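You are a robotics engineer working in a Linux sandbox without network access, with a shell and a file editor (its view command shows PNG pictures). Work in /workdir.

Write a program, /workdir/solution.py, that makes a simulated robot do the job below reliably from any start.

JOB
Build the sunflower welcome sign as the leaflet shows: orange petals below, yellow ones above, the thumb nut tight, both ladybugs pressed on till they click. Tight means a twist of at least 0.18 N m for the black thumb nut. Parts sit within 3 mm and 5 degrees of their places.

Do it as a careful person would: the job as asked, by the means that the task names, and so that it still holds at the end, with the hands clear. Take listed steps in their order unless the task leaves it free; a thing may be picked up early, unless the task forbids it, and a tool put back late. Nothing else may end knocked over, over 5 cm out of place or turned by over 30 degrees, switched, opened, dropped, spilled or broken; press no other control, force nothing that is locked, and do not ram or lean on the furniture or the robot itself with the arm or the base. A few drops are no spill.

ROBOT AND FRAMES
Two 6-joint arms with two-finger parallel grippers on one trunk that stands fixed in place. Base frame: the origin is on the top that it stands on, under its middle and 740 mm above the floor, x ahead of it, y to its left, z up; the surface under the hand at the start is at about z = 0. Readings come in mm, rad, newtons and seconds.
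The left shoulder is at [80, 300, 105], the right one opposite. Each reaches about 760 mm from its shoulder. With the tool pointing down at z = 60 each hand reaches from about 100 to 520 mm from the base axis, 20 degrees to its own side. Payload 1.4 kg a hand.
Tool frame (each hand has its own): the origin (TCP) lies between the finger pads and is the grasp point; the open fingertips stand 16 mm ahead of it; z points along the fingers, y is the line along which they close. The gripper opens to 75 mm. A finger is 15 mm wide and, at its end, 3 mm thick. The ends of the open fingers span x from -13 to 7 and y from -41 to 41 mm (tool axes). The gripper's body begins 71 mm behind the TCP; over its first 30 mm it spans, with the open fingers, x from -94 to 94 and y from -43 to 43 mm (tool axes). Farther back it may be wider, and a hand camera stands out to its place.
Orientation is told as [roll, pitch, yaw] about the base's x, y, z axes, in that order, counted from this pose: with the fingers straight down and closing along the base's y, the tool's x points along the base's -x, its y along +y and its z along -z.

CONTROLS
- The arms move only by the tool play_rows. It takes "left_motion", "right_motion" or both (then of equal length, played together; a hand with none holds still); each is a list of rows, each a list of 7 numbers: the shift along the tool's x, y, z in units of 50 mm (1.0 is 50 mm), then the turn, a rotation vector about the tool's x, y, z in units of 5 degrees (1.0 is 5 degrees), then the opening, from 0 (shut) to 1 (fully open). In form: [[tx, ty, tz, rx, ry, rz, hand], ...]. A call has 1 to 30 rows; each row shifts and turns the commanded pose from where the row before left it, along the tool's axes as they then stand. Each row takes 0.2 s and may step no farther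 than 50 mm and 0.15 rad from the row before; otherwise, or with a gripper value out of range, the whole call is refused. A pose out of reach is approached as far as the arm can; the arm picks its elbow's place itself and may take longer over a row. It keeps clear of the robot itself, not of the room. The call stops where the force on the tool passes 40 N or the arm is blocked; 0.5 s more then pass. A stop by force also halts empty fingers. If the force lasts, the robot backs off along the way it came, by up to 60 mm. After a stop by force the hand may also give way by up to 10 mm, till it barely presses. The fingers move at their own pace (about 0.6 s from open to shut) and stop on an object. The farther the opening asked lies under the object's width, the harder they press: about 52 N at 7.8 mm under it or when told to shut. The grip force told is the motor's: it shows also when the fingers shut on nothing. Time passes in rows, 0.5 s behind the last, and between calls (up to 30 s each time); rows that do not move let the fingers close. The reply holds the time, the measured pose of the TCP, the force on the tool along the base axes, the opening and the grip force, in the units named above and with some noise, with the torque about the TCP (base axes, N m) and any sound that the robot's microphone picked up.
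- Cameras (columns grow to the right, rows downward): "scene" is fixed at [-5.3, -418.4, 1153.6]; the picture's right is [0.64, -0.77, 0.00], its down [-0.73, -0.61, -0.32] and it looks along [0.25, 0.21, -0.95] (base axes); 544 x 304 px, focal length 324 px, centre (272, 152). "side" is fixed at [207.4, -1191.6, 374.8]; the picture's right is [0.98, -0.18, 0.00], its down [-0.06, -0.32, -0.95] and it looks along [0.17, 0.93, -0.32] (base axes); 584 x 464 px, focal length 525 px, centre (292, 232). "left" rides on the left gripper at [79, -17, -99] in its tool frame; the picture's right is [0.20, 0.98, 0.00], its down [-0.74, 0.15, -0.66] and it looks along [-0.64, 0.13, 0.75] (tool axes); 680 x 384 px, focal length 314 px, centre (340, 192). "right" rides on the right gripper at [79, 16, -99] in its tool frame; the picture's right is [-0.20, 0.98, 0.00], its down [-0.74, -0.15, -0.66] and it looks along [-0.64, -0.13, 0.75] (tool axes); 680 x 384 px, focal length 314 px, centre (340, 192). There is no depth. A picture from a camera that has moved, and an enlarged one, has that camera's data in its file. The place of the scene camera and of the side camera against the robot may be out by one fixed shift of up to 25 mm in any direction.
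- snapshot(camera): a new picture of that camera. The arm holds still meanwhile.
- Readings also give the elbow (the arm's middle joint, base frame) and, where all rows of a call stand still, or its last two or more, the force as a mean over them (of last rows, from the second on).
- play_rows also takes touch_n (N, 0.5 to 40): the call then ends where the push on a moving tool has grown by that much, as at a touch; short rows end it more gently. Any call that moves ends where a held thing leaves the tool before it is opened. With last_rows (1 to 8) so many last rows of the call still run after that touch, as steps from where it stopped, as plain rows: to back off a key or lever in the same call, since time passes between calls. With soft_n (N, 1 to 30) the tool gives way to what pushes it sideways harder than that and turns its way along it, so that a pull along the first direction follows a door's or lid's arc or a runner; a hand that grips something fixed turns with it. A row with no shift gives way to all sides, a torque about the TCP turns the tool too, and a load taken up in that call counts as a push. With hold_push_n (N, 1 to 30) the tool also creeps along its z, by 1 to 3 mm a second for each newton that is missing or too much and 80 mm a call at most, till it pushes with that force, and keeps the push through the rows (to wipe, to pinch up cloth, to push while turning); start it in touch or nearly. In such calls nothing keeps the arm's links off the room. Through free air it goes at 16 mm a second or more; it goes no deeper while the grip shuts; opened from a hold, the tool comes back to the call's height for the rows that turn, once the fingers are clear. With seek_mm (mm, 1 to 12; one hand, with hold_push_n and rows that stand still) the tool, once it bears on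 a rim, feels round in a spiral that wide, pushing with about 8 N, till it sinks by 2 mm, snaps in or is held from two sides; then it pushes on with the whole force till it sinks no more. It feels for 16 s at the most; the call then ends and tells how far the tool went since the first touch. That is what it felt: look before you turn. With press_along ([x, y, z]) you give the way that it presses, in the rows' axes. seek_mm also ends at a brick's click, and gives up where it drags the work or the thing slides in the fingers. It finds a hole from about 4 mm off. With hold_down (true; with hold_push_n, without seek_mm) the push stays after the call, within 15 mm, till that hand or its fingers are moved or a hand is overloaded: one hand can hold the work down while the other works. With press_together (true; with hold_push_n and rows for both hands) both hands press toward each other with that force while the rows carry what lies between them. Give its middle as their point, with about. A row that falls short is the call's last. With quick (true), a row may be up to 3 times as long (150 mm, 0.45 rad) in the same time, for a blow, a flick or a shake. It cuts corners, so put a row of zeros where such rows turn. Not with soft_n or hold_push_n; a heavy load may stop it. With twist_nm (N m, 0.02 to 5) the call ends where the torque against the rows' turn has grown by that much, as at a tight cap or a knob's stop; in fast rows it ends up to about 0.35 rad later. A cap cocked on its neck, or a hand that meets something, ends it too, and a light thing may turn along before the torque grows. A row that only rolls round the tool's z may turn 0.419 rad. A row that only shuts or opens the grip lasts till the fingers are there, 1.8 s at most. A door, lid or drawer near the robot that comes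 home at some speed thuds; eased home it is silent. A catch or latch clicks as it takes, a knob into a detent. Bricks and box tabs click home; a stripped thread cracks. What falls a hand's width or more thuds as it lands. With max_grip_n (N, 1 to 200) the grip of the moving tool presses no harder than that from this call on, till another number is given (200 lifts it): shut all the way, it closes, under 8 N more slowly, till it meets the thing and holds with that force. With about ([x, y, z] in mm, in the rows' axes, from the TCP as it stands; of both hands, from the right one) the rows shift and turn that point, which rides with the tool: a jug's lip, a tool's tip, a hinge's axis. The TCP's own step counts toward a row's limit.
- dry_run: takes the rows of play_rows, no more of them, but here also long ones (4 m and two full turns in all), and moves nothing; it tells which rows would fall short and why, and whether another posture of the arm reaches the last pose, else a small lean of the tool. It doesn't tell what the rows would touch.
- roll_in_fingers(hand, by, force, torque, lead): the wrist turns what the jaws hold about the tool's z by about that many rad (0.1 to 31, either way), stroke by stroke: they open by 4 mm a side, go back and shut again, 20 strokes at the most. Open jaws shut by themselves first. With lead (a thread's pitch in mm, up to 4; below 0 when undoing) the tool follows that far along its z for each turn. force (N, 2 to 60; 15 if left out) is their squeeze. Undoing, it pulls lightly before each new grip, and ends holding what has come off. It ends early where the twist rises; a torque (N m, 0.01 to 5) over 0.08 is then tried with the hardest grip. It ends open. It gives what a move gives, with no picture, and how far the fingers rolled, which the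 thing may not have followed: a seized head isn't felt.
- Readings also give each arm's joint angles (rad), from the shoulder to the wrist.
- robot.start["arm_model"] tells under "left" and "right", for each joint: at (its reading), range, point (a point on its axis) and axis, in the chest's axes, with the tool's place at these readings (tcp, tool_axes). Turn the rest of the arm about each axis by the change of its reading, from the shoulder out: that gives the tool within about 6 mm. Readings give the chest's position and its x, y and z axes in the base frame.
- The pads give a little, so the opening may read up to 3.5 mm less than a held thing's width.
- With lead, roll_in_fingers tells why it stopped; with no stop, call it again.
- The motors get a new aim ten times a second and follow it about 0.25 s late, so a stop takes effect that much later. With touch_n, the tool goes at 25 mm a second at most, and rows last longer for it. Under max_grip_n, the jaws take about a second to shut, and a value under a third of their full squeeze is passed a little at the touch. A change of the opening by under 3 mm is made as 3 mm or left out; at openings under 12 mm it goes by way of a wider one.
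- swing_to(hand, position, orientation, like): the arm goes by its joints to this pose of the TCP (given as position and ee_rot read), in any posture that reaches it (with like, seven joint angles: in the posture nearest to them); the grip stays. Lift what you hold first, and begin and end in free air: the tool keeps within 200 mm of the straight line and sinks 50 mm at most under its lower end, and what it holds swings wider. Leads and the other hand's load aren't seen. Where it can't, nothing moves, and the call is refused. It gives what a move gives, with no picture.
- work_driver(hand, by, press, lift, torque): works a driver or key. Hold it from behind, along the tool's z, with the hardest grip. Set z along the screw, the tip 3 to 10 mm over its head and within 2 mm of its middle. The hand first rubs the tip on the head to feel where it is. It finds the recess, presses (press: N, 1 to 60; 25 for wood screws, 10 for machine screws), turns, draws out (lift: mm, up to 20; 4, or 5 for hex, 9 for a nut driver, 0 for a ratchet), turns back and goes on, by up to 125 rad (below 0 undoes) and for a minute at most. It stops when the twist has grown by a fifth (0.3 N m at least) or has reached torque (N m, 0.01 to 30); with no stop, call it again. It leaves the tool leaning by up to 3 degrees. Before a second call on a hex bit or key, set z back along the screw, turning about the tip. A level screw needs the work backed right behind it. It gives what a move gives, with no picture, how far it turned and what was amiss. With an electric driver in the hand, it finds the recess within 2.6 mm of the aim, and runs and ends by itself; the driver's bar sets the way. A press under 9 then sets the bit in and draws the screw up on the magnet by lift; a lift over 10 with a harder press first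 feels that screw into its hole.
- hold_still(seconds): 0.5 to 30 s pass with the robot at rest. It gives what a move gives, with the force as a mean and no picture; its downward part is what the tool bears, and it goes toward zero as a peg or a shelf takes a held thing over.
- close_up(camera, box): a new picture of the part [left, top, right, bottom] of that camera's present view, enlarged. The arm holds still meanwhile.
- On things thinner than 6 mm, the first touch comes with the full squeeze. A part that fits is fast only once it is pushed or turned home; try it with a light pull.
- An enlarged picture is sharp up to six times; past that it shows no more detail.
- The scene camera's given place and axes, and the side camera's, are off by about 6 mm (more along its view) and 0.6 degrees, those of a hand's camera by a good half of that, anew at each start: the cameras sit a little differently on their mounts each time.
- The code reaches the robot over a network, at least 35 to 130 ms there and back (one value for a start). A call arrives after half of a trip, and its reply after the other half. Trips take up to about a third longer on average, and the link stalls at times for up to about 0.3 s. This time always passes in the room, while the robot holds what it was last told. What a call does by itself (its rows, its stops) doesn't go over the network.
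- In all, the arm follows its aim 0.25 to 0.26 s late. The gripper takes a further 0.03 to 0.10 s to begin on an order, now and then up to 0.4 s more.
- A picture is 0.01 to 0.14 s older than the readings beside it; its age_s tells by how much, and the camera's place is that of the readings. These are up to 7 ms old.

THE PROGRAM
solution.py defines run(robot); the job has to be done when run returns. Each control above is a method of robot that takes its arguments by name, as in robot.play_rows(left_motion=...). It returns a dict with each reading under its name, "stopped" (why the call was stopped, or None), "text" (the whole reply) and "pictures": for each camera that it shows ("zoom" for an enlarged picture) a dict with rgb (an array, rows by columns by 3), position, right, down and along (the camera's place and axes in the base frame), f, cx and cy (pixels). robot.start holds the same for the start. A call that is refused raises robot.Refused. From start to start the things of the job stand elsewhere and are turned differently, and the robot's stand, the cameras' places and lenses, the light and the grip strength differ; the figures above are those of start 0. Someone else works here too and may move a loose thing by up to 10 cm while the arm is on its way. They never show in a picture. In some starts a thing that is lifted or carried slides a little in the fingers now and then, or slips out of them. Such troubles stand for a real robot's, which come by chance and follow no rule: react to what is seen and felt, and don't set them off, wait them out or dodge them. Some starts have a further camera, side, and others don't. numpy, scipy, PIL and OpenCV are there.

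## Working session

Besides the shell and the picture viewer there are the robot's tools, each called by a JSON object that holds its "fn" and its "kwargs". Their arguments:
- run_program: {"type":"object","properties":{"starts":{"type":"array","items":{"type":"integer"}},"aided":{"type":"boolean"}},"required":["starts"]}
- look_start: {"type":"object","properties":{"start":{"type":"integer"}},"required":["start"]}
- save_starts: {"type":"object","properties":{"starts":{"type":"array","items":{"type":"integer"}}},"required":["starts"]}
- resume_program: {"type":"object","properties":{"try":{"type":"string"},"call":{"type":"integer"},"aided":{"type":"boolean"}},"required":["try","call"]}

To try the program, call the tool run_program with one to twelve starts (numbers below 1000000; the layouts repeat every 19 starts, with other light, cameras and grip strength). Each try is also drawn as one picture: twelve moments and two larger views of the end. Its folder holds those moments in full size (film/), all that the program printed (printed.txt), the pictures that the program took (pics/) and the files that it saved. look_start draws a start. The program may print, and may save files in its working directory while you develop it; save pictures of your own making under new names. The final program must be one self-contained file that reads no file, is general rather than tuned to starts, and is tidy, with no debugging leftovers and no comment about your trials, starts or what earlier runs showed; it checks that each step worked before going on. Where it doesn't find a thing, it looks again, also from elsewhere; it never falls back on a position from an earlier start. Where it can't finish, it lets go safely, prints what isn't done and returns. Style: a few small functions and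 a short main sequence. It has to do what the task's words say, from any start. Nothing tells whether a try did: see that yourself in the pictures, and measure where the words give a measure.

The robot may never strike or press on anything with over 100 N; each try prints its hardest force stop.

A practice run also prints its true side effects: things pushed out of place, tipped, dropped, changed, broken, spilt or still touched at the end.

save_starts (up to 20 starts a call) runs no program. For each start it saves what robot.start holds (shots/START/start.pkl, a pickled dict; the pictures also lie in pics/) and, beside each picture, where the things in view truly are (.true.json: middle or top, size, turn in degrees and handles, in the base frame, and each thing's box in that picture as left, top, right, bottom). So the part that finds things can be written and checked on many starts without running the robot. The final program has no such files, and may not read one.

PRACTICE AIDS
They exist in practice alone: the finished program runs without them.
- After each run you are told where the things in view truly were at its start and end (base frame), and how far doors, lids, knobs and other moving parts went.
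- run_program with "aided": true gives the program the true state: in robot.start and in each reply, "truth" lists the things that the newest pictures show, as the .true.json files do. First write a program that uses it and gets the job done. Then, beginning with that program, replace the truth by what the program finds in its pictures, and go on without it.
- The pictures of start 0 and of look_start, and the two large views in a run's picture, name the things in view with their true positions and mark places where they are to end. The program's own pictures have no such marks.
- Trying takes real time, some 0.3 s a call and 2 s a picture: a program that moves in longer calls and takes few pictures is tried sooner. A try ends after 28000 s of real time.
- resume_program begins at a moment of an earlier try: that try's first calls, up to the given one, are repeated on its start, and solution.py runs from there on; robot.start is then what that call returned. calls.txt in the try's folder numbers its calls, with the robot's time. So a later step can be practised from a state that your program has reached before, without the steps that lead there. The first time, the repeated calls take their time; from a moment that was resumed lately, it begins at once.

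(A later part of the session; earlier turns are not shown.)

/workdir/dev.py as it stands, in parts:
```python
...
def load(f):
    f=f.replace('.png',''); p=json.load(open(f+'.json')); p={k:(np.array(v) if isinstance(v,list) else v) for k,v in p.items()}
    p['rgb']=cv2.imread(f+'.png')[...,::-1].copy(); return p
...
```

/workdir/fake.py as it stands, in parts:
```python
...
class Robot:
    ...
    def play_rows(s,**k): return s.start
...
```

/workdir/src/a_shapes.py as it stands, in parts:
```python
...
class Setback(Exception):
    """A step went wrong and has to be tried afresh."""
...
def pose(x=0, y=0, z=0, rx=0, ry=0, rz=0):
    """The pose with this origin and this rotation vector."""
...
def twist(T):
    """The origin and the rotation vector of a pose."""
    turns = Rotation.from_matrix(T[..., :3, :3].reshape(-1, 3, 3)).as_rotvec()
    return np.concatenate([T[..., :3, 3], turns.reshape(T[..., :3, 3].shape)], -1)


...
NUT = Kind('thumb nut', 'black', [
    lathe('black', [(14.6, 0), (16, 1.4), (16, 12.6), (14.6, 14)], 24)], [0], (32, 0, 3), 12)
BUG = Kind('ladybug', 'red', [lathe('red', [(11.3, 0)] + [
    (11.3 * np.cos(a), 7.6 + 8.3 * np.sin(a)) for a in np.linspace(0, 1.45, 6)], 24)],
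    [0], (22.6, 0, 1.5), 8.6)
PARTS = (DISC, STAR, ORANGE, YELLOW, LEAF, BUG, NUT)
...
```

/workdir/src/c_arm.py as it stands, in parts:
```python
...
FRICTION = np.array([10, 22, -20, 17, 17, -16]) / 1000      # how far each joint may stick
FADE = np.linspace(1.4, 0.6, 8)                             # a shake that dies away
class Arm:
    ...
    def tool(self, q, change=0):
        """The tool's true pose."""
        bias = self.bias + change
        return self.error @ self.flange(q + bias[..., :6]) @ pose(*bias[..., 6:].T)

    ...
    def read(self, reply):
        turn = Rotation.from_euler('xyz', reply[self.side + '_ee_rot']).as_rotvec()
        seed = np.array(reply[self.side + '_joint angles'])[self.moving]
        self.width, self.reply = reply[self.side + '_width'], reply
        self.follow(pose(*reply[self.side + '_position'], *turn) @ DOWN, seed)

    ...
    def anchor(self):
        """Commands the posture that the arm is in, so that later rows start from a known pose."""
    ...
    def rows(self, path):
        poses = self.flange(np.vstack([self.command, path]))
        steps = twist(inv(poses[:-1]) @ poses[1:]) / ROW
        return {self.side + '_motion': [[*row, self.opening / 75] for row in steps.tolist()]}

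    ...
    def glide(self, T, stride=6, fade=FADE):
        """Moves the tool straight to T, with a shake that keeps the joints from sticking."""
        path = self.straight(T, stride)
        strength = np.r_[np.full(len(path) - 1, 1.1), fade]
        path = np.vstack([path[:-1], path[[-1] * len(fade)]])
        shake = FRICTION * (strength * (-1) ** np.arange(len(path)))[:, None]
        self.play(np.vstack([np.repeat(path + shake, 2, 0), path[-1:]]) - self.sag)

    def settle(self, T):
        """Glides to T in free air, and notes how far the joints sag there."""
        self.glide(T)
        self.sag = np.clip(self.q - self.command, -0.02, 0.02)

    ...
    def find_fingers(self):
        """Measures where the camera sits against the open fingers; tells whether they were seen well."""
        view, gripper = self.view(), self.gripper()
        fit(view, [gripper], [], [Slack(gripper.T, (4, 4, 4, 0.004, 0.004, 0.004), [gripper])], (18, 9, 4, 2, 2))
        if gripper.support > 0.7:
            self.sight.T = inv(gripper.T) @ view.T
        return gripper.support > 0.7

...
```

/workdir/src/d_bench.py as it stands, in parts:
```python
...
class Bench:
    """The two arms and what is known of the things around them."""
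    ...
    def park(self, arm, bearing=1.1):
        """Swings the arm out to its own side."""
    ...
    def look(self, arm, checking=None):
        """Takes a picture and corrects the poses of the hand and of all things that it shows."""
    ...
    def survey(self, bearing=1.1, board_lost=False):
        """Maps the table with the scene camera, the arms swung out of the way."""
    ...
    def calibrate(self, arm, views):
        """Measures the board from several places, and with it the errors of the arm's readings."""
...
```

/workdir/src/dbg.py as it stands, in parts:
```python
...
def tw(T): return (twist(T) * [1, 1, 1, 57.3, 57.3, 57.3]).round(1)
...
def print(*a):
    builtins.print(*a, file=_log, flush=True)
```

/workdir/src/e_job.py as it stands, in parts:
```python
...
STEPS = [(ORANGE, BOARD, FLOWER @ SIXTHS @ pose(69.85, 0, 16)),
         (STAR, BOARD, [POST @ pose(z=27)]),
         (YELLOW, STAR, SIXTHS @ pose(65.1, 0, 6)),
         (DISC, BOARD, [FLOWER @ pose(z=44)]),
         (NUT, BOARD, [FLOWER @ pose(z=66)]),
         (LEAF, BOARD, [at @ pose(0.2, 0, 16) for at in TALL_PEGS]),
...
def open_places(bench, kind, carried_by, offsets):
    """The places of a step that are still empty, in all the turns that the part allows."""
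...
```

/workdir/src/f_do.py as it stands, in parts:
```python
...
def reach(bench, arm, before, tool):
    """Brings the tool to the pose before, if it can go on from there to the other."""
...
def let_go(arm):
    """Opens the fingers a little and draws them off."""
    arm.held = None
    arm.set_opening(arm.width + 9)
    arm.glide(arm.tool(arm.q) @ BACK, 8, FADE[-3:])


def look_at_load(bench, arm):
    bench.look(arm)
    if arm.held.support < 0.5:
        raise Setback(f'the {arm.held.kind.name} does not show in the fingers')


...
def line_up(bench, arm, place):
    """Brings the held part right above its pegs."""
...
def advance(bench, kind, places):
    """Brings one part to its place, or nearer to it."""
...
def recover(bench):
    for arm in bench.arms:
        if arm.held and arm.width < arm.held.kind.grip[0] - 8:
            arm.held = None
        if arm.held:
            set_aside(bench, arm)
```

```bash
cd /workdir && cat src/c_arm.py src/d_bench.py
```

```text
# ---------------------------------------------------------------- the arms

DOWN = pose(ry=pi)                                          # the tool, fingers down
ROW = np.array([50] * 3 + [pi / 36] * 3)                    # the units of a row
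FRICTION = np.array([10, 22, -20, 17, 17, -16]) / 1000      # how far each joint may stick
FADE = np.linspace(1.4, 0.6, 8)                             # a shake that dies away


class Arm:
    """One arm. Postures are joint readings; calibration turns them into true poses."""

    def __init__(self, robot, side):
        self.robot, self.side = robot, side
        model = {key: np.array(value) for key, value in robot.start['arm_model'][side].items()}
        chest = frame(robot.start['chest position'], robot.start['chest axes'])
        self.moving = np.ptp(model['range'], axis=1) > 0.1
        self.rest, self.limits = model['at'][self.moving], model['range'][self.moving].T
        self.pivots = carry(chest, model['point'][self.moving])
        axes = model['axis'][self.moving] @ chest[:3, :3].T
        self.axes = axes / norm(axes, axis=1)[:, None]
        self.screws = np.zeros((6, 4, 4))
        self.screws[:, :3, :3] = np.cross(np.eye(3), self.axes[:, None])
        self.screws[:, :3, 3] = np.cross(self.pivots, self.axes)
        self.home = chest @ frame(model['tcp'], model['tool_axes'])
        self.bias = np.zeros(12)        # what the six joints' readings lack, and the tool's shift and turn
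        self.error = pose()             # what else the last picture showed amiss
        self.sag = np.zeros(6)          # the readings less the command, at rest
        self.refused = []               # postures in which it would meet the robot
        self.opening, self.held, self.grip = 75, None, None     # grip: the held part in the tool's frame
        self.read(robot.start)
        picture = robot.start['pictures'][side]
        self.mount = inv(self.flange(self.q)) @ nominal_camera(picture)
        self.cast = table_colour(picture['rgb'])
        self.sight = View(picture, self.mount, self.cast)       # the camera in the tool's frame
        self.lookouts = self.high_postures()
        self.fresh = np.ones(len(self.lookouts))
        self.anchor()

    def links(self, q):
        turns = (q - self.rest)[..., None, None]
        joints = np.eye(4) + np.sin(turns) * self.screws + (1 - np.cos(turns)) * (self.screws @ self.screws)
        for k in range(1, 6):
            joints[..., k, :, :] = joints[..., k - 1, :, :] @ joints[..., k, :, :]
        return joints

    def flange(self, q):
        """The tool's pose as the robot reads it."""
        return self.links(q)[..., 5, :, :] @ self.home

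    def tool(self, q, change=0):
        """The tool's true pose."""
        bias = self.bias + change
        return self.error @ self.flange(q + bias[..., :6]) @ pose(*bias[..., 6:].T)

    def joints_for(self, T, seed):
        """The joint angles that bring the flange nearest to T, and whether they get it there."""
        q = seed + np.zeros(T.shape[:-2] + (6,))
        for _ in range(20):
            links = self.links(q)
            now, turned = links[..., 5, :, :] @ self.home, links[..., :3, :3]
            axes = (turned @ self.axes[..., None])[..., 0]
            levers = now[..., None, :3, 3] - (turned @ self.pivots[..., None])[..., 0] - links[..., :3, 3]
            J = np.concatenate([np.cross(axes, levers), 200 * axes], -1)
            swing = np.cross(now[..., :3, :3], T[..., :3, :3], axis=-2).sum(-1)
            miss = np.concatenate([(T - now)[..., :3, 3], 100 * swing], -1)
            if (np.abs(miss) < 0.01).all():
                break
            step = np.linalg.solve(J @ J.swapaxes(-1, -2) + 50 * np.eye(6), J @ miss[..., None])[..., 0]
            step /= np.maximum(1, 2 * np.abs(step).max(-1, keepdims=True))
            q = np.clip(q + step, self.limits[0] - 0.1, self.limits[1] + 0.1)
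        return q, (norm(miss, axis=-1) < 0.5) & (np.abs((T - now)[..., :3, :3]).max((-1, -2)) < 0.1)

    def solve(self, T, seed=None, margin=0.07):
        """The posture that puts the tool at T, and whether there is one."""
        if seed is None:
            x, y = np.moveaxis(T[..., :2, 3] - self.pivots[0, :2], -1, 0)
            seed = self.rest + np.arctan2(y, x)[..., None] * np.eye(6)[0] * self.axes[0, 2]
        q, ok = self.joints_for(inv(self.error) @ T @ inv(pose(*self.bias[6:])), seed + self.bias[:6])
        q = q - self.bias[:6]
        return q, ok & ((q > self.limits[0] + margin) & (q < self.limits[1] - margin)).all(-1)

    def high_postures(self):
        """Many postures from which the camera overlooks some of the table."""
        low, high = (-2.2, 210, 70, -0.5, -0.25, -1.8), (2.2, 520, 170, 0.3, 0.25, 1.8)
        bearing, radius, z, pitch, lean, roll = np.random.default_rng(0).uniform(low, high, (3000, 6)).T
        base = pose(*self.pivots[0, :2], rz=bearing)
        q, ok = self.solve(base @ pose(radius, 0, z, lean, pitch) @ pose(rz=roll) @ DOWN, margin=0.12)
        return q[ok & ((self.tool(q) @ self.mount)[:, 2, 3] > 170)]

    def sees(self, q, points):
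        """Whether the camera would have each point in near and open sight from each posture."""
        local = carry(inv(self.tool(q)), points)
        pixels = self.sight.project(local)
        clear = (pixels[..., 1] < 150) | (np.abs(pixels[..., 0] - 340) > 265)
        between = (np.abs(local[..., 1] - self.mount[1, 3]) < 0.16 * (local[..., 2] + 99)) & (pixels[..., 1] < 300)
        return self.sight.shows(pixels) & (clear | between) & (norm(local, axis=-1) < 400)

    def read(self, reply):
        turn = Rotation.from_euler('xyz', reply[self.side + '_ee_rot']).as_rotvec()
        seed = np.array(reply[self.side + '_joint angles'])[self.moving]
        self.width, self.reply = reply[self.side + '_width'], reply
        self.follow(pose(*reply[self.side + '_position'], *turn) @ DOWN, seed)

    def follow(self, flange, seed):
        self.q = self.joints_for(flange, seed)[0]
        if self.held:
            self.held.T = self.tool(self.q) @ self.grip

    def anchor(self):
        """Commands the posture that the arm is in, so that later rows start from a known pose."""
        self.command = np.clip(self.q, self.limits[0] + 0.02, self.limits[1] - 0.02)
        T = self.flange(self.command)
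        turn = Rotation.from_matrix((T @ DOWN)[:3, :3]).as_euler('xyz')
        try:
            self.read(self.robot.swing_to(hand=self.side, position=T[:3, 3].tolist(), orientation=turn.tolist(),
                                          like=self.reply[self.side + '_joint angles']))
        except self.robot.Refused:
            pass

    def rows(self, path):
        poses = self.flange(np.vstack([self.command, path]))
        steps = twist(inv(poses[:-1]) @ poses[1:]) / ROW
        return {self.side + '_motion': [[*row, self.opening / 75] for row in steps.tolist()]}

    def allowed(self, path):
        """Whether the robot would follow the path without meeting itself."""
        sparse = path[np.unique(np.linspace(0, len(path) - 1, 12).round().astype(int))]
        return 'short' not in self.robot.dry_run(**self.rows(sparse))['text']

    def play(self, path):
        for first in range(0, len(path), 30):
            self.read(self.robot.play_rows(**self.rows(path[first:first + 30])))
            self.command = path[first:first + 30][-1]
            if self.reply['stopped'] or 'out of reach' in self.reply['text']:
                reason = self.reply['stopped'] or 'the arm fell short'
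                self.anchor()
                raise Setback(reason)

    def line(self, start, end):
        """Postures from start to end, a row apart."""
        probes = self.flange(np.linspace(start, end, 11))
        shift, turn = apart(probes[:-1], probes[1:])
        return np.linspace(start, end, int(10 * max(shift.max() / 35, turn.max() / 0.12)) + 2)[1:]

    def straight(self, T, stride):
        """Postures along the straight way of the tool to T, a stride apart."""
        start = self.tool(self.command + self.sag)
        shift, turn = apart(start, T)
        steps = np.linspace(0, twist(inv(start) @ T), int(max(shift / stride, turn / 0.03)) + 2)[1:]
        path, ok = self.solve(start @ pose(*steps.T), self.q, margin=0.03)
        if not ok.all():
            raise Setback('the way is out of reach')
        return path

    def glide(self, T, stride=6, fade=FADE):
        """Moves the tool straight to T, with a shake that keeps the joints from sticking."""
        path = self.straight(T, stride)
        strength = np.r_[np.full(len(path) - 1, 1.1), fade]
        path = np.vstack([path[:-1], path[[-1] * len(fade)]])
        shake = FRICTION * (strength * (-1) ** np.arange(len(path)))[:, None]
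        self.play(np.vstack([np.repeat(path + shake, 2, 0), path[-1:]]) - self.sag)

    def settle(self, T):
        """Glides to T in free air, and notes how far the joints sag there."""
        self.glide(T)
        self.sag = np.clip(self.q - self.command, -0.02, 0.02)

    def set_opening(self, opening):
        if min(opening, 75) != self.opening:
            self.opening = min(opening, 75)
            self.play(np.array([self.command] * 3))

    def view(self):
        picture = self.robot.snapshot(camera=self.side)['pictures'][self.side]
        self.error = pose()
        self.follow(nominal_camera(picture) @ inv(self.mount), self.q)
        return View(picture, self.tool(self.q) @ self.sight.T, self.cast)

    def gripper(self):
        return Thing(Kind('gripper', 'black', fingers(self.width) + gripper_body(self.width)), self.tool(self.q))

    def body(self):
        """The whole arm, generously, as something that blocks the sight."""
        joints = carry(self.links(self.q + self.bias[:6]), self.pivots[:, None])
        cube = np.column_stack(grid(*[(-48, 48)] * 3))
        centres, radii = self.spheres(self.q, self.width)
        hand = centres[:, None] + cube * (radii[:, None, None] + 15) / 55
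        pieces = [joints[1:3] + cube, joints[2:4] + cube, np.vstack([joints[3:] + cube, hand])]
        return Thing(Kind('arm', None, [Solid(None, piece.reshape(-1, 3)) for piece in pieces], None), pose())

    def find_fingers(self):
        """Measures where the camera sits against the open fingers; tells whether they were seen well."""
        view, gripper = self.view(), self.gripper()
        fit(view, [gripper], [], [Slack(gripper.T, (4, 4, 4, 0.004, 0.004, 0.004), [gripper])], (18, 9, 4, 2, 2))
        if gripper.support > 0.7:
            self.sight.T = inv(gripper.T) @ view.T
        return gripper.support > 0.7

    def spheres(self, q, opening):
        """Centres and radii of spheres that cover the hand, its camera, the wrist and the load."""
        z, across, face, side = grid([15.6, 12, 8, 3, -3, -11, -22, -35], np.linspace(0, 1, 5), (0, 1), (1, -1))
        far, thick = (np.interp(z, [-35, -10.7, 15.6], row) for row in ([-51, -28, -4], [18, 7.4, 2.8]))
        tips = np.c_[7 + (far - 7) * across, side * (opening / 2 + face * thick * (1 - 0.7 * across)), z, 0 * z]
        x, y = grid([-88, -60, -30, 0], np.array([-1, -0.5, 0, 0.5, 1]) * (opening / 2 + 22))
        body = np.c_[x, y, np.where(np.abs(y) > opening / 2, -54, -76), np.full(len(x), 18)]
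        balls = np.vstack([tips, body, (88, self.mount[1, 3], -112, 27), (40, 8, -116, 18), (-44, 0, -120, 40)])
        if self.held:
            underside = carry(self.grip, footprint(self.held.kind))
            balls = np.vstack([balls, np.c_[underside, np.zeros(len(underside))]])
        wrist = carry(self.links(q + self.bias[:6])[..., 4, :, :] @ self.home, np.array([[-112, 0, -163]]))
        return np.concatenate([carry(self.tool(q), balls[:, :3]), wrist], -2), np.r_[balls[:, 3], 52]

    def room(self, q, opening, things):
        """How far the hand stays from the table and the things in these postures, up to 30 mm."""
        centres, radii = self.spheres(q, opening)
        return (np.minimum(clearance(centres, things, radii + 30), centres[..., 2]) - radii).min(-1)
# ---------------------------------------------------------------- what is on the table

FLAT = (12, 12, 0.1, 0.002, 0.002, 0.25)            # spreads: a loose part on the table,
SEATED = (0.3, 0.3, 0.15, 0.003, 0.003, 0.015)      # a part on its pegs,
DOUBTFUL = (3, 3, 4, 0.1, 0.1, 0.1)                 # a part that may have missed them,
HELD = (3, 1, 1.5, 0.02, 0.05, 0.05)                # a part in the fingers,
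RESTING = (0.4, 0.4, 0.03, 2e-4, 2e-4, 0.002)       # the board since the last picture,
CALIBRATED = (0.7, 0.7, 0.7, 0.003, 0.003, 0.003)   # a hand against its calibration,
BIAS = np.array([0.025] * 6 + [1] * 3 + [0.005] * 3)    # an arm that is not calibrated yet
SPOTS = CELLS[5::10, 5::10].reshape(-1, 3)


def slack_of(thing, spread, riders=()):
    """A thing's own slack; a round thing does not show its turn."""
    return Slack(thing.T, (*spread[:5], spread[5] if len(thing.kind.turns) > 1 else 1e-5), [thing, *riders])


class Bench:
    """The two arms and what is known of the things around them."""

    def __init__(self, robot):
        self.robot = robot
        self.arms = [Arm(robot, 'right'), Arm(robot, 'left')]
        self.fixed = [Thing(TRUNK, pose())]
        self.board, self.placed, self.loose = None, [], []
        self.extent = np.array([arm.pivots[0, :2] for arm in self.arms])
        self.scene_error, self.dice = pose(), np.random.default_rng(0)
        self.unseen = np.ones(len(SPOTS))           # how much each spot is worth a look
        self.doubt = np.diag(np.r_[BIAS, BIAS, 0, 0, 0] ** 2)   # of both biases and the board's x, y and turn

    def sign(self):
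        return [self.board] + self.placed if self.board else []

    def things(self, without=None):
        return [thing for thing in self.fixed + self.sign() + self.loose if thing is not without]

    def on_table(self, points):
        """Whether the points lie among the arms' bases and all that has been seen on the table."""
        sides = ConvexHull(self.extent).equations
        return (points[:, :2] @ sides[:, :2].T + sides[:, 2] < 0).all(1)

    def route(self, arm, goal):
        """A free path to the posture, no higher than it has to be; None if there is none."""
        ends, tall = np.array([arm.command, goal]), self.fixed + self.sign() + [Thing(CLUTTER, pose())]
        least = min(arm.room(ends, arm.width, self.things()).min(), 15)
        for rise in (0, 0.06, 0.12, 0.2, 0.3, 0.45):
            up, over = ends - rise * np.eye(6)[1]
            legs = [arm.line(arm.command, up), arm.line(up, over), arm.line(over, goal)]
            high = len(legs[1]) == 1 or arm.room(np.linspace(up, over, 4 * len(legs[1])), arm.width, tall).min() > 18
            if high and arm.room(np.vstack(legs), arm.width, self.things()).min() > least - 3:
                return np.vstack([np.vstack([leg, leg[-1:]]) for leg in legs] if rise else legs[1])

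    def go(self, arm, goal, then=None):
        """Moves the arm to a posture, unless that or the one to follow cannot be reached."""
        for other in self.arms:
            if other is not arm:
                self.park(other)
        path = self.route(arm, goal - arm.sag)
        if path is None or not arm.allowed(path if then is None else np.vstack([path, then])):
            return False
        arm.play(np.vstack([path, path[-1:]]))
        return True

    def park(self, arm, bearing=1.1):
        """Swings the arm out to its own side."""
        base = pose(*arm.pivots[0, :2], rz=np.sign(arm.pivots[0, 1]) * bearing)
        goal = arm.solve(base @ pose(270, 0, 135) @ DOWN)[0]
        if np.abs(arm.command - goal).max() > 0.1:
            path = self.route(arm, goal)
            if path is None:
                raise Setback(f'the {arm.side} arm has no free way')
            arm.play(path)

    def overlook(self, arms, points, worth=1):
        """Moves one of the arms to a fresh place from which it sees many of the points; gives that arm."""
        choices = []
        for arm in arms:
            gain = (arm.sees(arm.lookouts, points) * worth).sum(1) * arm.fresh
            gain *= 1 - 0.1 * np.abs(arm.lookouts - arm.q).max(1)
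            choices += [(gain[k], arm, k) for k in np.argsort(-gain)[:60]]
        for _, arm, k in sorted(choices, key=lambda choice: -choice[0]):
            q, arm.fresh[k] = arm.lookouts[k], 0.2
            if arm.room(q, arm.width, self.things()) > 25 and self.go(arm, q):
                arm.fresh = np.minimum(arm.fresh, 0.2 + norm((arm.lookouts - q) * [0.4, 1, 1, 1, 2, 0.6], axis=1))
                return arm
        raise Setback('there is no place to look from')

    def look(self, arm, checking=None):
        """Takes a picture and corrects the poses of the hand and of all things that it shows."""
        view, gripper = arm.view(), arm.gripper()
        held = [arm.held] if arm.held else []
        blockers = [gripper] + self.fixed + [other.body() for other in self.arms if other is not arm]
        known, effect = self.sign() + held, self.effect(arm)
        before, shared = [thing.T for thing in known], effect @ self.doubt @ effect.T
        slacks = [Slack(gripper.T, CALIBRATED, [view, gripper] + held), slack_of(self.board, RESTING, self.placed)]
        slacks += [slack_of(thing, HELD) for thing in held]
        slacks += [slack_of(thing, DOUBTFUL if thing is checking else SEATED, thing.riders) for thing in self.placed]
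        fit(view, known, blockers, slacks, (45, 30, 20, 12, 6) if shared.max() > 40 else (12, 6), shared)
        shown = view.open_cells(blockers + known, 560)
        found = find_parts(view, shown)
        slacks += [slack_of(thing, FLAT) for thing in found]
        left = fit(view, known + found, blockers, slacks, (8, 4, 2, 2), shared)
        if self.board.edges > 200 and self.board.support < 0.5:
            for thing, T in zip(known, before):
                thing.T = T
            raise BoardLost('the board is not where it was')
        self.learn(effect, shared + block_diag(*[slack.covariance for slack in slacks[:2]]),
                   np.r_[slacks[0].used, slacks[1].used], left[:12, :12])
        arm.error = gripper.T @ inv(arm.tool(arm.q))
        if held:
            arm.grip = inv(gripper.T) @ arm.held.T
        self.remember([thing for thing in found if thing.support > 0.6], shown)
        return view

    def effect(self, arm):
        """How the slacks of the hand and the board follow from the values that are in doubt."""
        effect, first = np.zeros((12, 27)), 12 * self.arms.index(arm)
        effect[:6, first:first + 12] = twist(inv(arm.tool(arm.q)) @ arm.tool(arm.q, 1e-4 * np.eye(12))).T / 1e-4
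        effect[[6, 7, 11], [24, 25, 26]] = 1
        return effect

    def learn(self, effect, expected, used, left):
        """Carries what a picture told about the two slacks over to the arms' calibration."""
        self.doubt[24:, 24:] += np.diag(np.square(RESTING)[[0, 1, 5]])
        gain = self.doubt @ effect.T @ inv(expected)
        self.doubt += np.diag(np.r_[BIAS, BIAS, 0, 0, 0] / 60) ** 2 - gain @ (expected - left) @ gain.T
        for arm, change in zip(self.arms, (gain @ used)[:24].reshape(2, 12)):
            arm.bias += change

    def remember(self, found, shown):
        """Replaces the loose things in the shown cells by those found there."""
        def outdated(thing):
            cells = (carry(thing.T, footprint(thing.kind))[:, :2] - CORNER) // CELL
            cells = np.clip(cells, 0, np.array(shown.shape) - 1).astype(int)
            return shown[tuple(cells.T)].mean() > 0.8 or any(apart(thing.T, t.T)[0] < 22 for t in found)

        self.loose = [thing for thing in self.loose if not outdated(thing)] + found
        self.extent = np.vstack([self.extent] + [thing.T[:2, 3] for thing in found + self.sign()[:1] + self.fixed])
        self.unseen[cv2.erode(shown.view(np.uint8), np.ones((15, 15)))[5::10, 5::10].ravel() > 0] = 0

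    def survey(self, bearing=1.1, board_lost=False):
        """Maps the table with the scene camera, the arms swung out of the way."""
        for arm in self.arms:
            self.park(arm, bearing)
        picture = sharp_scene(self.robot)
        view = View(picture, self.scene_error @ nominal_camera(picture), table_colour(picture['rgb']))
        arms = [arm.body() for arm in self.arms]
        if board_lost:
            self.find_board(view, arms)
        aim = Slack(self.board.T, (20, 20, 20, 0.01, 0.01, 0.03), [view])
        fit(view, self.sign(), arms, [aim], (24, 12, 6, 3, 2))
        if self.board.support < 0.5:
            raise BoardLost('the board is not where it was')
        self.scene_error, leaflet = view.T @ inv(nominal_camera(picture)), find_leaflet(view)
        if leaflet is not None:
            self.fixed[1:] = [Thing(LEAFLET, leaflet)]
        blockers = arms + self.fixed + self.sign()
        shown = view.open_cells(blockers, 3000)
        found = find_parts(view, shown)
        fit(view, found, blockers, [slack_of(thing, FLAT) for thing in found], (4, 2, 2))
        self.remember([thing for thing in found if thing.support > 0.6], shown)

    def find_board(self, view, blockers):
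        """Finds the board wherever it lies, either way round, and moves the sign there."""
        rough = find(view, BOARD, view.open_cells(blockers, 3000), least=0.25)
        if not rough:
            raise BoardLost('the board is not in sight')
        boards = [Thing(BOARD, rough[0].T @ pose(rz=turn)) for turn in (0, pi)]
        for board in boards:
            fit(view, [board], blockers, [slack_of(board, (20, 20, 15, 0.01, 0.01, 0.1))], (30, 15, 8, 4, 2))
        x, y, _, _, _, turn = twist(max(boards, key=lambda board: board.support).T)
        self.board = self.board or boards[0]
        motion = pose(x, y, rz=turn) @ inv(self.board.T)
        for thing in self.sign():
            thing.T = motion @ thing.T
        self.doubt = block_diag(self.doubt[:24, :24], np.diag([18, 18, 0.03]) ** 2)

    def calibrate(self, arm, views):
        """Measures the board from several places, and with it the errors of the arm's readings."""
        marks = np.vstack([BOARD.solids[0].corners[::8]] + [solid.centre for solid in BOARD.solids[1:]])
        for _ in range(3 * views):
            self.overlook([arm], carry(self.board.T, marks))
            with suppress(BoardLost):
                self.look(arm)
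                views -= 1
            if not views:
                return
        raise Setback(f'the {arm.side} camera does not get the board measured')

    def search(self, kind):
        """Looks for a part of the kind: with the scene camera, then with the hands' cameras."""
        self.loose = [thing for thing in self.loose if thing.kind is not kind]
        for bearing in (0.1, 1.1, 1.9):
            self.survey(bearing)
            if any(thing.kind is kind for thing in self.loose):
                return
        for _ in range(10):
            worth = (self.unseen + 0.02) * self.on_table(SPOTS)
            arm = self.overlook(self.arms, SPOTS, worth * (clearance(SPOTS + [0, 0, 4], self.things(), 20) > 5))
            self.unseen[arm.sees(arm.q, SPOTS)] *= 0.3
            self.look(arm)
            if any(thing.kind is kind for thing in self.loose):
                return
        raise Setback(f'no {kind.name} is in sight')
```

```bash
cd /workdir && cat src/e_job.py src/f_do.py src/e_test.py src/dbg.py mk.sh; tail -n +150 runs/020_start2/log.txt; ls runs/020_start2 | head -30
```

```text
# ---------------------------------------------------------------- choosing a way

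# The leaflet's steps: the parts, what carries them, and their places on that.
STEPS = [(ORANGE, BOARD, FLOWER @ SIXTHS @ pose(69.85, 0, 16)),
         (STAR, BOARD, [POST @ pose(z=27)]),
         (YELLOW, STAR, SIXTHS @ pose(65.1, 0, 6)),
         (DISC, BOARD, [FLOWER @ pose(z=44)]),
         (NUT, BOARD, [FLOWER @ pose(z=66)]),
         (LEAF, BOARD, [at @ pose(0.2, 0, 16) for at in TALL_PEGS]),
         (BUG, BOARD, [pose(*at[:2, 3], 27) for at in TALL_PEGS])]
Place = namedtuple('Place', 'carrier offset')
# A way ends at a place on the sign or, without one, at a goal on the table. With opening 0 it is a drag.
Way = namedtuple('Way', 'cost arm part grip opening goal place')
TIP = DOWN @ pose(-1.5, 0, -15.6)   # the tool, its fingertips at the origin
BACK = pose(z=-45)                  # from a grasp to the pose from which the hand looks at it
SPARE = 11                          # how much wider than a part the fingers open
HEADINGS = np.arange(12) * pi / 6


def open_places(bench, kind, carried_by, offsets):
    """The places of a step that are still empty, in all the turns that the part allows."""
    carrier = next(thing for thing in bench.sign() if thing.kind is carried_by)
    taken = [thing.T for thing in bench.placed if thing.kind is kind]
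    turns = symmetries(kind)[::6 if len(kind.turns) == 1 else 1]
    return [Place(carrier, offset @ turn) for offset in offsets for turn in turns
            if all(apart(carrier.T @ offset, T)[0] > 20 for T in taken)]


def grasps(kind):
    """The tool's poses, in the part's frame, in which it can hold the part."""
    heading, tilt = grid([0, pi] if kind in (ORANGE, YELLOW, LEAF) else HEADINGS,
                         [-0.4, -0.28, -0.15, 0, 0.2, 0.4, 0.55, 0.68])
    _, x, z = kind.grip
    return pose(x, 0, z + 4.5 * np.abs(np.sin(tilt)), rz=heading) @ pose(ry=-tilt) @ TIP


def touches(kind):
    """The tool's poses, in the part's frame, in which the shut fingertips bear on its top."""
    heading, tilt, lean = grid(HEADINGS, [-0.3, 0, 0.35, 0.7], [-0.8, -0.4, 0, 0.4, 0.8])
    top = max(solid.corners[:, 2].max() for solid in kind.solids)
    return pose(z=top + 5.5 * np.abs(tilt) + 2.8 * np.abs(lean), rz=heading) @ pose(rx=lean, ry=-tilt) @ TIP


def rate(arm, tools, opening, things, rise=None):
    """What it costs to bring the tool to each pose, along its axis or from so high above;
    inf where that cannot be done."""
    cost = np.full(tools.shape[:-2], np.inf)
    fine = norm(tools[..., :2, 3] - arm.pivots[0, :2], axis=-1) < 760
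    ends = [pose(z=4) @ tools[fine], tools[fine] @ BACK if rise is None else pose(z=rise) @ tools[fine]]
    q, ok = arm.solve(np.array(ends))
    for refused in arm.refused:
        ok &= np.abs(q[0] - refused).max(1) > 0.1
    fine[fine] = ok = ok.all(0) & (np.abs(q[0] - q[1]).max(1) < 0.8)
    if fine.any():
        q, tools = q[:, ok], tools[fine]
        room = arm.room(np.linspace(*q, 3), opening, things).min(0)
        margin = np.minimum(q - arm.limits[0], arm.limits[1] - q).min((0, 2))
        radius = norm((tools @ pose(z=-100))[:, :2, 3] - arm.pivots[0, :2], axis=1)
        cost[fine] = np.where(room < 2.5, np.inf, 8 * (1 + tools[:, 2, 2]) + 0.3 * (5.5 - room).clip(0)
                              + 5 * (0.3 - margin).clip(0) + (200 - radius).clip(0) / 20 + radius / 1000)
    return cost


def free_of(things, kind, poses):
    """How far a part at each of the poses would stay from the things, up to 20 mm."""
    return clearance(carry(poses, footprint(kind) + [0, 0, 4]), things, 20).min(-1)


def stops(bench, kind):
    """Some free poses on the table where a part can be put down, most of them between the arms."""
    x, y, turn = bench.dice.uniform((100, -700, -pi), (560, 400, pi), (1500, 3)).T
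    poses = pose(x, y, rz=turn)
    poses = poses[bench.on_table(poses[:, :3, 3])]
    poses = poses[free_of(bench.things(), kind, poses) > 14]
    order = np.argsort(np.abs(poses[:, 1, 3]))
    return poses[np.r_[order[:70], bench.dice.permutation(order[70:])[:50]]]


def ways(bench, kind, places):
    """The ways to bring a part of the kind to one of the places, or nearer to it; the cheapest first."""
    grips, opening, things = grasps(kind), kind.grip[0] + SPARE, bench.things()
    parts = [part for part in bench.loose if part.kind is kind]
    takes = {(arm, part): rate(arm, part.T @ grips, opening, bench.things(part))
             for arm in bench.arms for part in parts}

    def choices(costs, goals, places):
        totals = {key: take + costs[key[0]] for key, take in takes.items()}
        return [Way(total[p, g], *key, grips[g], opening, goals[p], places[p])
                for key, total in totals.items() for p, g in np.argwhere(total < np.inf)]

    goals = np.array([place.carrier.T @ place.offset for place in places])
    seats = {arm: 2 * rate(arm, goals[:, None] @ grips, opening - 5, things, kind.entry + 16) for arm in bench.arms}
    found, rest = choices(seats, goals, places), {arm: seat.min(0) for arm, seat in seats.items()}
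    if not any(way.cost < 4 for way in found):
        goals = stops(bench, kind)
        puts = {arm: rate(arm, goals[:, None] @ grips, opening, things) for arm in bench.arms}
        for _ in range(2):
            onward = 2 + np.min([(puts[arm] + rest[arm]).min(1) for arm in bench.arms], 0)[:, None]
            rest = {arm: np.minimum(rest[arm], (puts[arm] + onward).min(0)) for arm in bench.arms}
        found += choices({arm: put + onward for arm, put in puts.items()}, goals, [None] * len(goals))
    found = found or [way for part in parts for way in drags(bench, part, rest)]
    return sorted(found, key=lambda way: way.cost)


def drags(bench, part, rest):
    """The ways to drag a part that cannot be grasped; rest tells each arm's further cost for each grasp."""
    kind, things = part.kind, bench.things(part)
    heading, length = grid(np.arange(24) * pi / 12, [50, 90, 130, 170, 210])
    shifts = np.array([length * np.cos(heading), length * np.sin(heading)])
    track = pose(*(shifts[..., None] * np.linspace(0.2, 1, 9))) @ part.T
    free = free_of(things, kind, track)
    goals = track[(free.min(1) > 3) & (free[:, -1] > 10) & bench.on_table(track[:, -1, :3, 3]), -1]
    onward = np.min([(rate(arm, goals[:, None] @ grasps(kind), kind.grip[0] + SPARE, things) + rest[arm]).min(1)
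                     for arm in bench.arms], 0) + apart(part.T, goals)[0] / 50
    for arm in bench.arms:
        nearer = 30 + np.abs(norm(goals[:, :2, 3] - arm.pivots[0, :2], axis=1) - 330) / 10
        take = rate(arm, part.T @ touches(kind), 0, things)
        best = np.argsort(take)[:16]
        grips = touches(kind)[best]
        total = take[best] + rate(arm, goals[:, None] @ grips, 0, things) + np.minimum(onward, nearer)[:, None]
        yield from (Way(total[p, g], arm, part, grips[g], 0, goals[p], None) for p, g in np.argwhere(total < np.inf))
# ---------------------------------------------------------------- handling the parts

def reach(bench, arm, before, tool):
    """Brings the tool to the pose before, if it can go on from there to the other."""
    (first, second), ok = arm.solve(np.array([before, tool]), margin=0.04)
    if not ok.all():
        raise Setback('the pose is out of reach')
    if not bench.go(arm, first, second):
        arm.refused.append(second)
        raise Setback('the robot is in its own way')


def approach(bench, way):
    """Brings the hand before the part; gives the part as it is seen from there."""
    arm, kind, tool = way.arm, way.part.kind, way.part.T @ way.grip
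    arm.set_opening(way.opening)
    reach(bench, arm, tool @ BACK, tool)
    arm.settle(tool @ BACK)
    bench.loose.remove(way.part)
    bench.look(arm)
    for part in bench.loose:
        if part.kind is kind:
            shift, turn = apart(way.part.T, part.T @ symmetries(kind))
            if shift.min() < 12 and turn.min() < 0.15:
                part.T = part.T @ symmetries(kind)[turn.argmin()]
                return part
    raise Setback(f'the {kind.name} is not where it was')


def drag(bench, way):
    """Draws a part over the table under the shut fingertips."""
    arm, part = way.arm, approach(bench, way)
    arm.settle(pose(z=5) @ part.T @ way.grip)
    for T in (part.T, way.goal):
        arm.glide(pose(z=-10) @ T @ way.grip, 8, FADE[-3:])
    arm.glide(pose(z=8) @ way.goal @ way.grip, 8, FADE[-3:])
    arm.settle(way.goal @ way.grip @ BACK)
    part.T = way.goal
    bench.look(arm)


def pick(bench, way):
    """Takes a part and lifts it."""
    arm, part = way.arm, approach(bench, way)
    tool = part.T @ way.grip
    arm.settle(pose(z=4) @ tool)
    arm.settle(tool)
    arm.grip = inv(arm.tool(arm.q)) @ part.T
    arm.grip[1, 3] = inv(way.grip)[1, 3]
    arm.set_opening(0)
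    bench.loose.remove(part)
    arm.held = part
    if abs(arm.width + 1.5 - part.kind.grip[0]) > 3.5:
        let_go(arm)
        raise Setback(f'the fingers did not get the {part.kind.name} squarely')
    arm.glide(tool @ BACK, 12, FADE[-2:])


def let_go(arm):
    """Opens the fingers a little and draws them off."""
    arm.held = None
    arm.set_opening(arm.width + 9)
    arm.glide(arm.tool(arm.q) @ BACK, 8, FADE[-3:])


def look_at_load(bench, arm):
    bench.look(arm)
    if arm.held.support < 0.5:
        raise Setback(f'the {arm.held.kind.name} does not show in the fingers')


def put_down(bench, arm, goal):
    """Lays the held part on the table."""
    part = arm.held
    reach(bench, arm, goal @ inv(arm.grip) @ BACK, goal @ inv(arm.grip))
    arm.settle(goal @ inv(arm.grip) @ BACK)
    look_at_load(bench, arm)
    if free_of(bench.things(), part.kind, goal) < 4:
        raise Setback('something lies where the part was to go')
    arm.glide(pose(z=-1) @ goal @ inv(arm.grip))
    let_go(arm)
    part.T = goal
    bench.loose.append(part)


def line_up(bench, arm, place):
    """Brings the held part right above its pegs."""
    part, entry = arm.held, arm.held.kind.entry

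    def above(height):
        return place.carrier.T @ place.offset @ pose(z=height)

    reach(bench, arm, above(entry + 18) @ inv(arm.grip), above(0) @ inv(arm.grip))
    arm.settle(above(entry + 15) @ inv(arm.grip))
    look_at_load(bench, arm)
    for _ in range(5):
        arm.settle(above(entry + 3) @ inv(arm.grip))
        look_at_load(bench, arm)
        x, y, z, rx, ry, rz = twist(inv(above(entry + 3)) @ part.T)
        print('    miss', np.round([x, y, z, 57 * rx, 57 * ry, 57 * rz], 2), 'grip', tw(arm.grip), (arm.sag * 1000).round())
        if np.hypot(x, y) < 0.6 and np.hypot(x, y - 30 * rz) < 0.6 and np.hypot(rx, ry) < 0.02:
            return


def seat(bench, arm, place):
    """Lowers the held part over its pegs, and checks that it sits there."""
    part, entry = arm.held, arm.held.kind.entry
    line_up(bench, arm, place)
    goal = place.carrier.T @ place.offset
    for height in (entry - 5, -2):
        arm.glide(goal @ pose(z=height) @ inv(arm.grip), 2.5, FADE[-4:])
        print('    down', tw(inv(goal) @ part.T), arm.reply[arm.side + '_force'])
        if (inv(goal) @ part.T)[2, 3] > max(height, 0) + 3:
            arm.glide(goal @ pose(z=entry + 16) @ inv(arm.grip))
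            raise Setback(f'the {part.kind.name} does not go down')
    let_go(arm)
    part.T = goal
    bench.placed.append(part)
    place.carrier.riders.append(part)
    bench.look(arm, checking=part)
    print('    sits', tw(inv(place.carrier.T @ place.offset) @ part.T), round(part.support, 2))


def set_aside(bench, arm):
    """Puts what the hand holds on the nearest free spot."""
    goals = stops(bench, arm.held.kind)
    cost = rate(arm, goals @ inv(arm.grip), arm.width + 9, bench.things())
    put_down(bench, arm, goals[cost.argmin()])


def advance(bench, kind, places):
    """Brings one part to its place, or nearer to it."""
    options = ways(bench, kind, places)
    if not options:
        return bench.search(kind)
    way = options[0]
    print(f'{kind.name} {way.arm.side} cost {way.cost:.1f}', tw(way.part.T)[[0, 1, 5]], 'seat' if way.place else 'ferry' if way.opening else 'drag', tw(way.goal)[[0, 1, 5]], 'tilt', round(np.arccos(-way.grip[2, 2]), 2), way.arm.reply['time'])
    if not way.opening:
        return drag(bench, way)
    pick(bench, way)
    if way.place:
        seat(bench, way.arm, way.place)
    else:
        put_down(bench, way.arm, way.goal)


def recover(bench):
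    for arm in bench.arms:
        if arm.held and arm.width < arm.held.kind.grip[0] - 8:
            arm.held = None
        if arm.held:
            set_aside(bench, arm)
def run(robot):
    bench = Bench(robot)
    for arm in bench.arms: arm.find_fingers()
    bench.survey(board_lost=True)
    for arm in bench.arms: bench.calibrate(arm, 4)
    bench.survey(0.1)
    print([sum(t.kind is k for t in bench.loose) for k in PARTS], tw(bench.board.T), time.process_time())
    fails = 0
    for step in STEPS[:4]:
        while (places := open_places(bench, *step)) and fails < 6:
            try:
                recover(bench)
                advance(bench, step[0], places)
            except Setback as e:
                print('SETBACK', e); fails += 1
    for arm in bench.arms: bench.park(arm)
    print(time.process_time())


# ---- development only
import time, pickle
np.set_printoptions(precision=2, suppress=True, linewidth=200)
_n = [0]
def draw(view, things, scene, name):
    im = view.rgb[..., ::-1].astype(np.uint8).copy()
    for t in things:
        o = outline(view, t, scene)
        for p in o[1]: cv2.circle(im, tuple(int(x) for x in p + .5), 0, (255, 255, 0) if t.support > .6 else (255, 0, 255), -1)
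    cv2.imwrite(name, im[::-1, ::-1])
def tw(T): return (twist(T) * [1, 1, 1, 57.3, 57.3, 57.3]).round(1)
_fit = fit
def fit(view, things, blockers, slacks, reaches, shared=0):
    r = _fit(view, things, blockers, slacks, reaches, shared)
    if reaches[-1] < 5:
        _n[0] += 1
        draw(view, things, things + blockers, f'f{_n[0]:03d}.jpg')
        print(f'   fit{_n[0]}', *[(s.used * [1, 1, 1, 57.3, 57.3, 57.3]).round(1) for s in slacks[:1]], ' '.join(f'{t.kind.name[:2]}{t.support:.2f}/{t.edges:.0f}' for t in things if t.edges))
    return r

import builtins
_log = open('log.txt', 'w')
def print(*a):
    builtins.print(*a, file=_log, flush=True)
#!/bin/bash
cd /workdir
for f in a_shapes b_vision c_arm d_bench e_job f_do; do cat src/$f.py; echo; echo; done > solution.py
cat "$@" >> solution.py
python -c "import ast;ast.parse(open('solution.py').read())"
   fit81 [-0.2 -0.  -0.6 -0.5  0.2  0. ] bo0.96/800 or0.96/497 or0.97/454 st0.72/419
    miss [-0.84 -1.78  0.78  0.28  0.11 -0.25] grip [  -1.7    0.    16.5    0.2 -179.1    0.6] [-1.  2.  7. -2.  3.  2.]
   fit82 [ 0.1  0.3 -0.4 -0.4  0.  -0. ] bo0.96/833 or0.95/455 or0.99/454 st0.74/415
    miss [-1.17 -0.07 -1.4   0.05  0.1   0.02] grip [  -1.7    0.    16.5    0.2 -179.1    0.9] [ 0.  5. 11. -5.  5.  3.]
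   fit83 [ 0.3  0.2 -0.5 -0.4  0.1 -0.1] bo0.94/801 or0.96/454 or0.98/454 st0.73/419
    miss [-0.25  0.15  0.6   0.11  0.1   0.12] grip [  -1.7    0.1   16.5    0.3 -179.     1. ] [-0.  4. 10. -4.  5.  1.]
    down [ 0.4  0.5  9.8  0.3 -0.2  0. ] [0.2, -0.1, 0.4]
SETBACK the orange petal does not go down
calls.txt
f001.jpg
f002.jpg
f003.jpg
f004.jpg
f005.jpg
f006.jpg
f007.jpg
f008.jpg
f009.jpg
f010.jpg
f011.jpg
f012.jpg
f013.jpg
f014.jpg
f015.jpg
f016.jpg
f017.jpg
f018.jpg
f019.jpg
f020.jpg
f021.jpg
f022.jpg
f023.jpg
f024.jpg
f025.jpg
f026.jpg
f027.jpg
f028.jpg
f029.jpg
```

```bash
cd /workdir && ls -la --time-style=full-iso runs/020_start2 | awk '{print $7, $9}' | sed -n '4,6p;84,100p'; ls -la --time-style=full-iso runs/020_start2/pics | awk '{print $7, $9}' | sed -n '4,6p'; sed -n '1,3p;95,125p' runs/020_start2/calls.txt | cut -c1-200; cat runs/020_start2/printed.txt | cut -c1-300
```

```text
00:00:00.000000000 calls.txt
22:17:21.707834195 f001.jpg
22:17:22.488587285 f002.jpg
22:35:48.210851659 f080.jpg
22:35:57.687214072 f081.jpg
22:36:06.202203961 f082.jpg
22:36:14.094797626 f083.jpg
22:37:22.577146399 film
00:00:00.000000000 film.png
22:36:28.445148830 log.txt
22:36:13.555178976 pics
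22:36:28.449148830 printed.txt
22:17:17.109724189 solution.py
00:00:00.000000000 000_left.json
00:00:00.000000000 000_left.png
00:00:00.000000000 000_right.json
1 1.0 s swing_to
2 2.0 s swing_to
3 2.1 s snapshot
95 171.4 s play_rows
96 171.6 s snapshot
97 176.1 s play_rows
98 176.2 s snapshot
99 180.8 s play_rows
100 180.9 s snapshot
101 185.1 s play_rows
102 188.4 s play_rows
103 189.6 s play_rows
104 193.6 s play_rows
105 193.7 s snapshot
106 195.5 s play_rows
107 195.6 s dry_run
108 198.0 s play_rows
109 202.1 s play_rows
110 202.2 s snapshot
111 203.1 s dry_run
112 207.5 s play_rows
113 211.5 s play_rows
114 211.6 s snapshot
115 218.0 s play_rows
116 222.0 s play_rows
117 223.4 s play_rows
118 226.3 s play_rows
119 226.5 s dry_run
120 230.1 s play_rows
121 234.1 s play_rows
122 234.2 s snapshot
123 239.4 s play_rows
124 239.5 s snapshot
125 243.9 s play_rows
Traceback (most recent call last):
  File "solution.py", line 1247, in run
    while (places := open_places(bench, *step)) and fails < 6:
                     ~~~~~~~~~~~^^^^^^^^^^^^^^
  File "solution.py", line 956, in open_places
    carrier = next(thing for thing in bench.sign() if thing.kind is carried_by)
StopIteration
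```

View /workdir/runs/020_start2/f083.jpg

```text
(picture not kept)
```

```bash
cd /workdir && python - <<'EOF'
import re
p='src/c_arm.py'; s=open(p).read()
s=s.replace("""        shake = FRICTION * (strength * (-1) ** np.arange(len(path)))[:, None]""","""        shake = FRICTION * (strength * (-1) ** np.arange(len(path))[::-1])[:, None]""")
s=s.replace("""        self.sag = np.clip(self.q - self.command, -0.02, 0.02)
""","""        self.sag = np.clip(0.4 * self.sag + 0.6 * (self.q - self.command), -0.02, 0.02)

    def press(self, force, **more):
        \"\"\"Pushes straight down with the force; gives the reply's text.\"\"\"
        still = self.rows(np.array([self.command] * 15))
        reply = self.robot.play_rows(**still, hold_push_n=force, press_along=(-self.tool(self.q)[2, :3]).tolist(), **more)
        self.read(reply)
        print('    PRESS', force, more, reply['time'], reply['text'][:700].replace('\\n', ' | '))
        self.anchor()
        return reply['text']
""")
open(p,'w').write(s)

p='src/f_do.py'; s=open(p).read()
a=s.index("def line_up"); b=s.index("def set_aside")
s=s[:a]+'''def line_up(bench, arm, place):
    """Brings the held part right above its pegs."""
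    part, entry = arm.held, arm.held.kind.entry

    def above(height):
        return place.carrier.T @ place.offset @ pose(z=height)

    reach(bench, arm, above(entry + 18) @ inv(arm.grip), above(0) @ inv(arm.grip))
    arm.settle(above(entry + 15) @ inv(arm.grip))
    look_at_load(bench, arm)
    for _ in range(3):
        arm.settle(above(entry + 4) @ inv(arm.grip))
        look_at_load(bench, arm)
        x, y, z, rx, ry, rz = twist(inv(above(entry + 4)) @ part.T)
        print('    miss', np.round([x, y, z, 57 * rx, 57 * ry, 57 * rz], 2), 'grip', tw(arm.grip), (arm.sag * 1000).round())
        if np.hypot(x, y) < 1.2 and np.hypot(rx, ry) < 0.02:
            return


def lower(arm, goal):
    """Lowers the held part over its pegs, and feels for them if it meets their tips."""
    part, entry = arm.held, arm.held.kind.entry

    def height():
        print('    down', tw(inv(goal) @ part.T), arm.reply[arm.side + '_force'])
        return (inv(goal) @ part.T)[2, 3]

    for level in sorted({entry - 6, max(entry - 16, -2), -2}, reverse=True):
        arm.glide(goal @ pose(z=level) @ inv(arm.grip), 2.5, FADE[-4:])
        if height() > max(level, 0) + 3:
            arm.press(8, seek_mm=4)
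        if height() > max(level, 0) + 3:
            arm.glide(goal @ pose(z=entry + 16) @ inv(arm.grip))
            raise Setback(f'the {part.kind.name} does not go down')


def screw_on(bench, arm, goal):
    part = arm.held
    arm.glide(goal @ pose(z=7) @ inv(arm.grip), 2.5, FADE[-4:])
    print('    down', tw(inv(goal) @ part.T), arm.reply[arm.side + '_force'])
    for _ in range(6):
        reply = arm.robot.roll_in_fingers(hand=arm.side, by=25, force=15, torque=0.3, lead=1.0)
        arm.read(reply)
        print('    ROLL', reply['time'], tw(inv(goal) @ part.T), reply['text'][:900].replace('\\n', ' | '))
        if reply['stopped']:
            break
    arm.opening, arm.width = arm.width, arm.width - 9
    arm.anchor()


def click_on(bench, arm, goal):
    part = arm.held
    arm.glide(goal @ pose(z=1) @ inv(arm.grip), 2.5, FADE[-4:])
    print('    down', tw(inv(goal) @ part.T), arm.reply[arm.side + '_force'], arm.reply['text'][-200:])
    for force in (12, 20, 30):
        text = arm.press(force, seek_mm=3)
        print('    down', tw(inv(goal) @ part.T), arm.reply[arm.side + '_force'])
        if 'click' in text:
            break


def seat(bench, arm, place):
    """Lowers the held part over its pegs, and checks that it sits there."""
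    part = arm.held
    line_up(bench, arm, place)
    goal = place.carrier.T @ place.offset
    if part.kind is NUT:
        screw_on(bench, arm, goal)
    elif part.kind is BUG:
        click_on(bench, arm, goal)
    else:
        lower(arm, goal)
    let_go(arm)
    part.T = goal
    bench.placed.append(part)
    place.carrier.riders.append(part)
    bench.look(arm, checking=part)
    print('    sits', tw(inv(place.carrier.T @ place.offset) @ part.T), round(part.support, 2))


'''+s[b:]
open(p,'w').write(s)

open('src/dbg.py','a').write('''

class Counted:
    def __init__(self, robot, n=0): self._r, self._n = robot, n
    def __getattr__(self, name):
        value = getattr(self._r, name)
        if name in ('start', 'Refused'): return value
        def call(**kw):
            self._n += 1
            return value(**kw)
        return call
class _P(pickle.Pickler):
    def persistent_id(self, o):
        if isinstance(o, Counted): return 'ROBOT'
        if isinstance(o, type) and globals().get(o.__name__) is o: return o.__name__
        if isinstance(o, Kind):
            for k, v in globals().items():
                if v is o: return k
def checkpoint(bench):
    for arm in bench.arms:
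        arm.reply = {k: v for k, v in arm.reply.items() if k != 'pictures'}
    _P(open(f'ck{bench.robot._n}.pkl', 'wb')).dump((bench, bench.robot._scene))
    print('== checkpoint', bench.robot._n)
def restore(robot, path):
    counted = Counted(robot, int(path.split('ck')[-1][:-4]))
    class U(pickle.Unpickler):
        def persistent_load(self, pid): return counted if pid == 'ROBOT' else globals()[pid]
    bench, counted._scene = U(open(path, 'rb')).load()
    robot.start.setdefault('pictures', {})['scene'] = counted._scene
    return bench
def begin(robot):
    if RESUME: return restore(robot, RESUME)
    counted = Counted(robot); counted._scene = robot.start['pictures']['scene']
    bench = Bench(counted)
    for arm in bench.arms: arm.find_fingers()
    bench.survey(board_lost=True)
    for arm in bench.arms: bench.calibrate(arm, 4)
    bench.survey(0.1)
    print([sum(t.kind is k for t in bench.loose) for k in PARTS], tw(bench.board.T), time.process_time())
    return bench
''')
open('src/e_test.py','w').write('''RESUME = None
def run(robot):
    bench = begin(robot)
    fails, lost = 0, False
    for step in STEPS:
        while fails < 10 and (places := open_places(bench, *step)):
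            try:
                checkpoint(bench)
                if lost:
                    bench.survey(board_lost=True); bench.calibrate(bench.arms[0], 1); lost = False
                recover(bench)
                advance(bench, step[0], places)
            except Setback as e:
                print('SETBACK', e); fails += 1; lost = isinstance(e, BoardLost)
    for arm in bench.arms: bench.park(arm)
    print(time.process_time())
''')
EOF
./mk.sh src/dbg.py src/e_test.py
```

```text
(no output)
```

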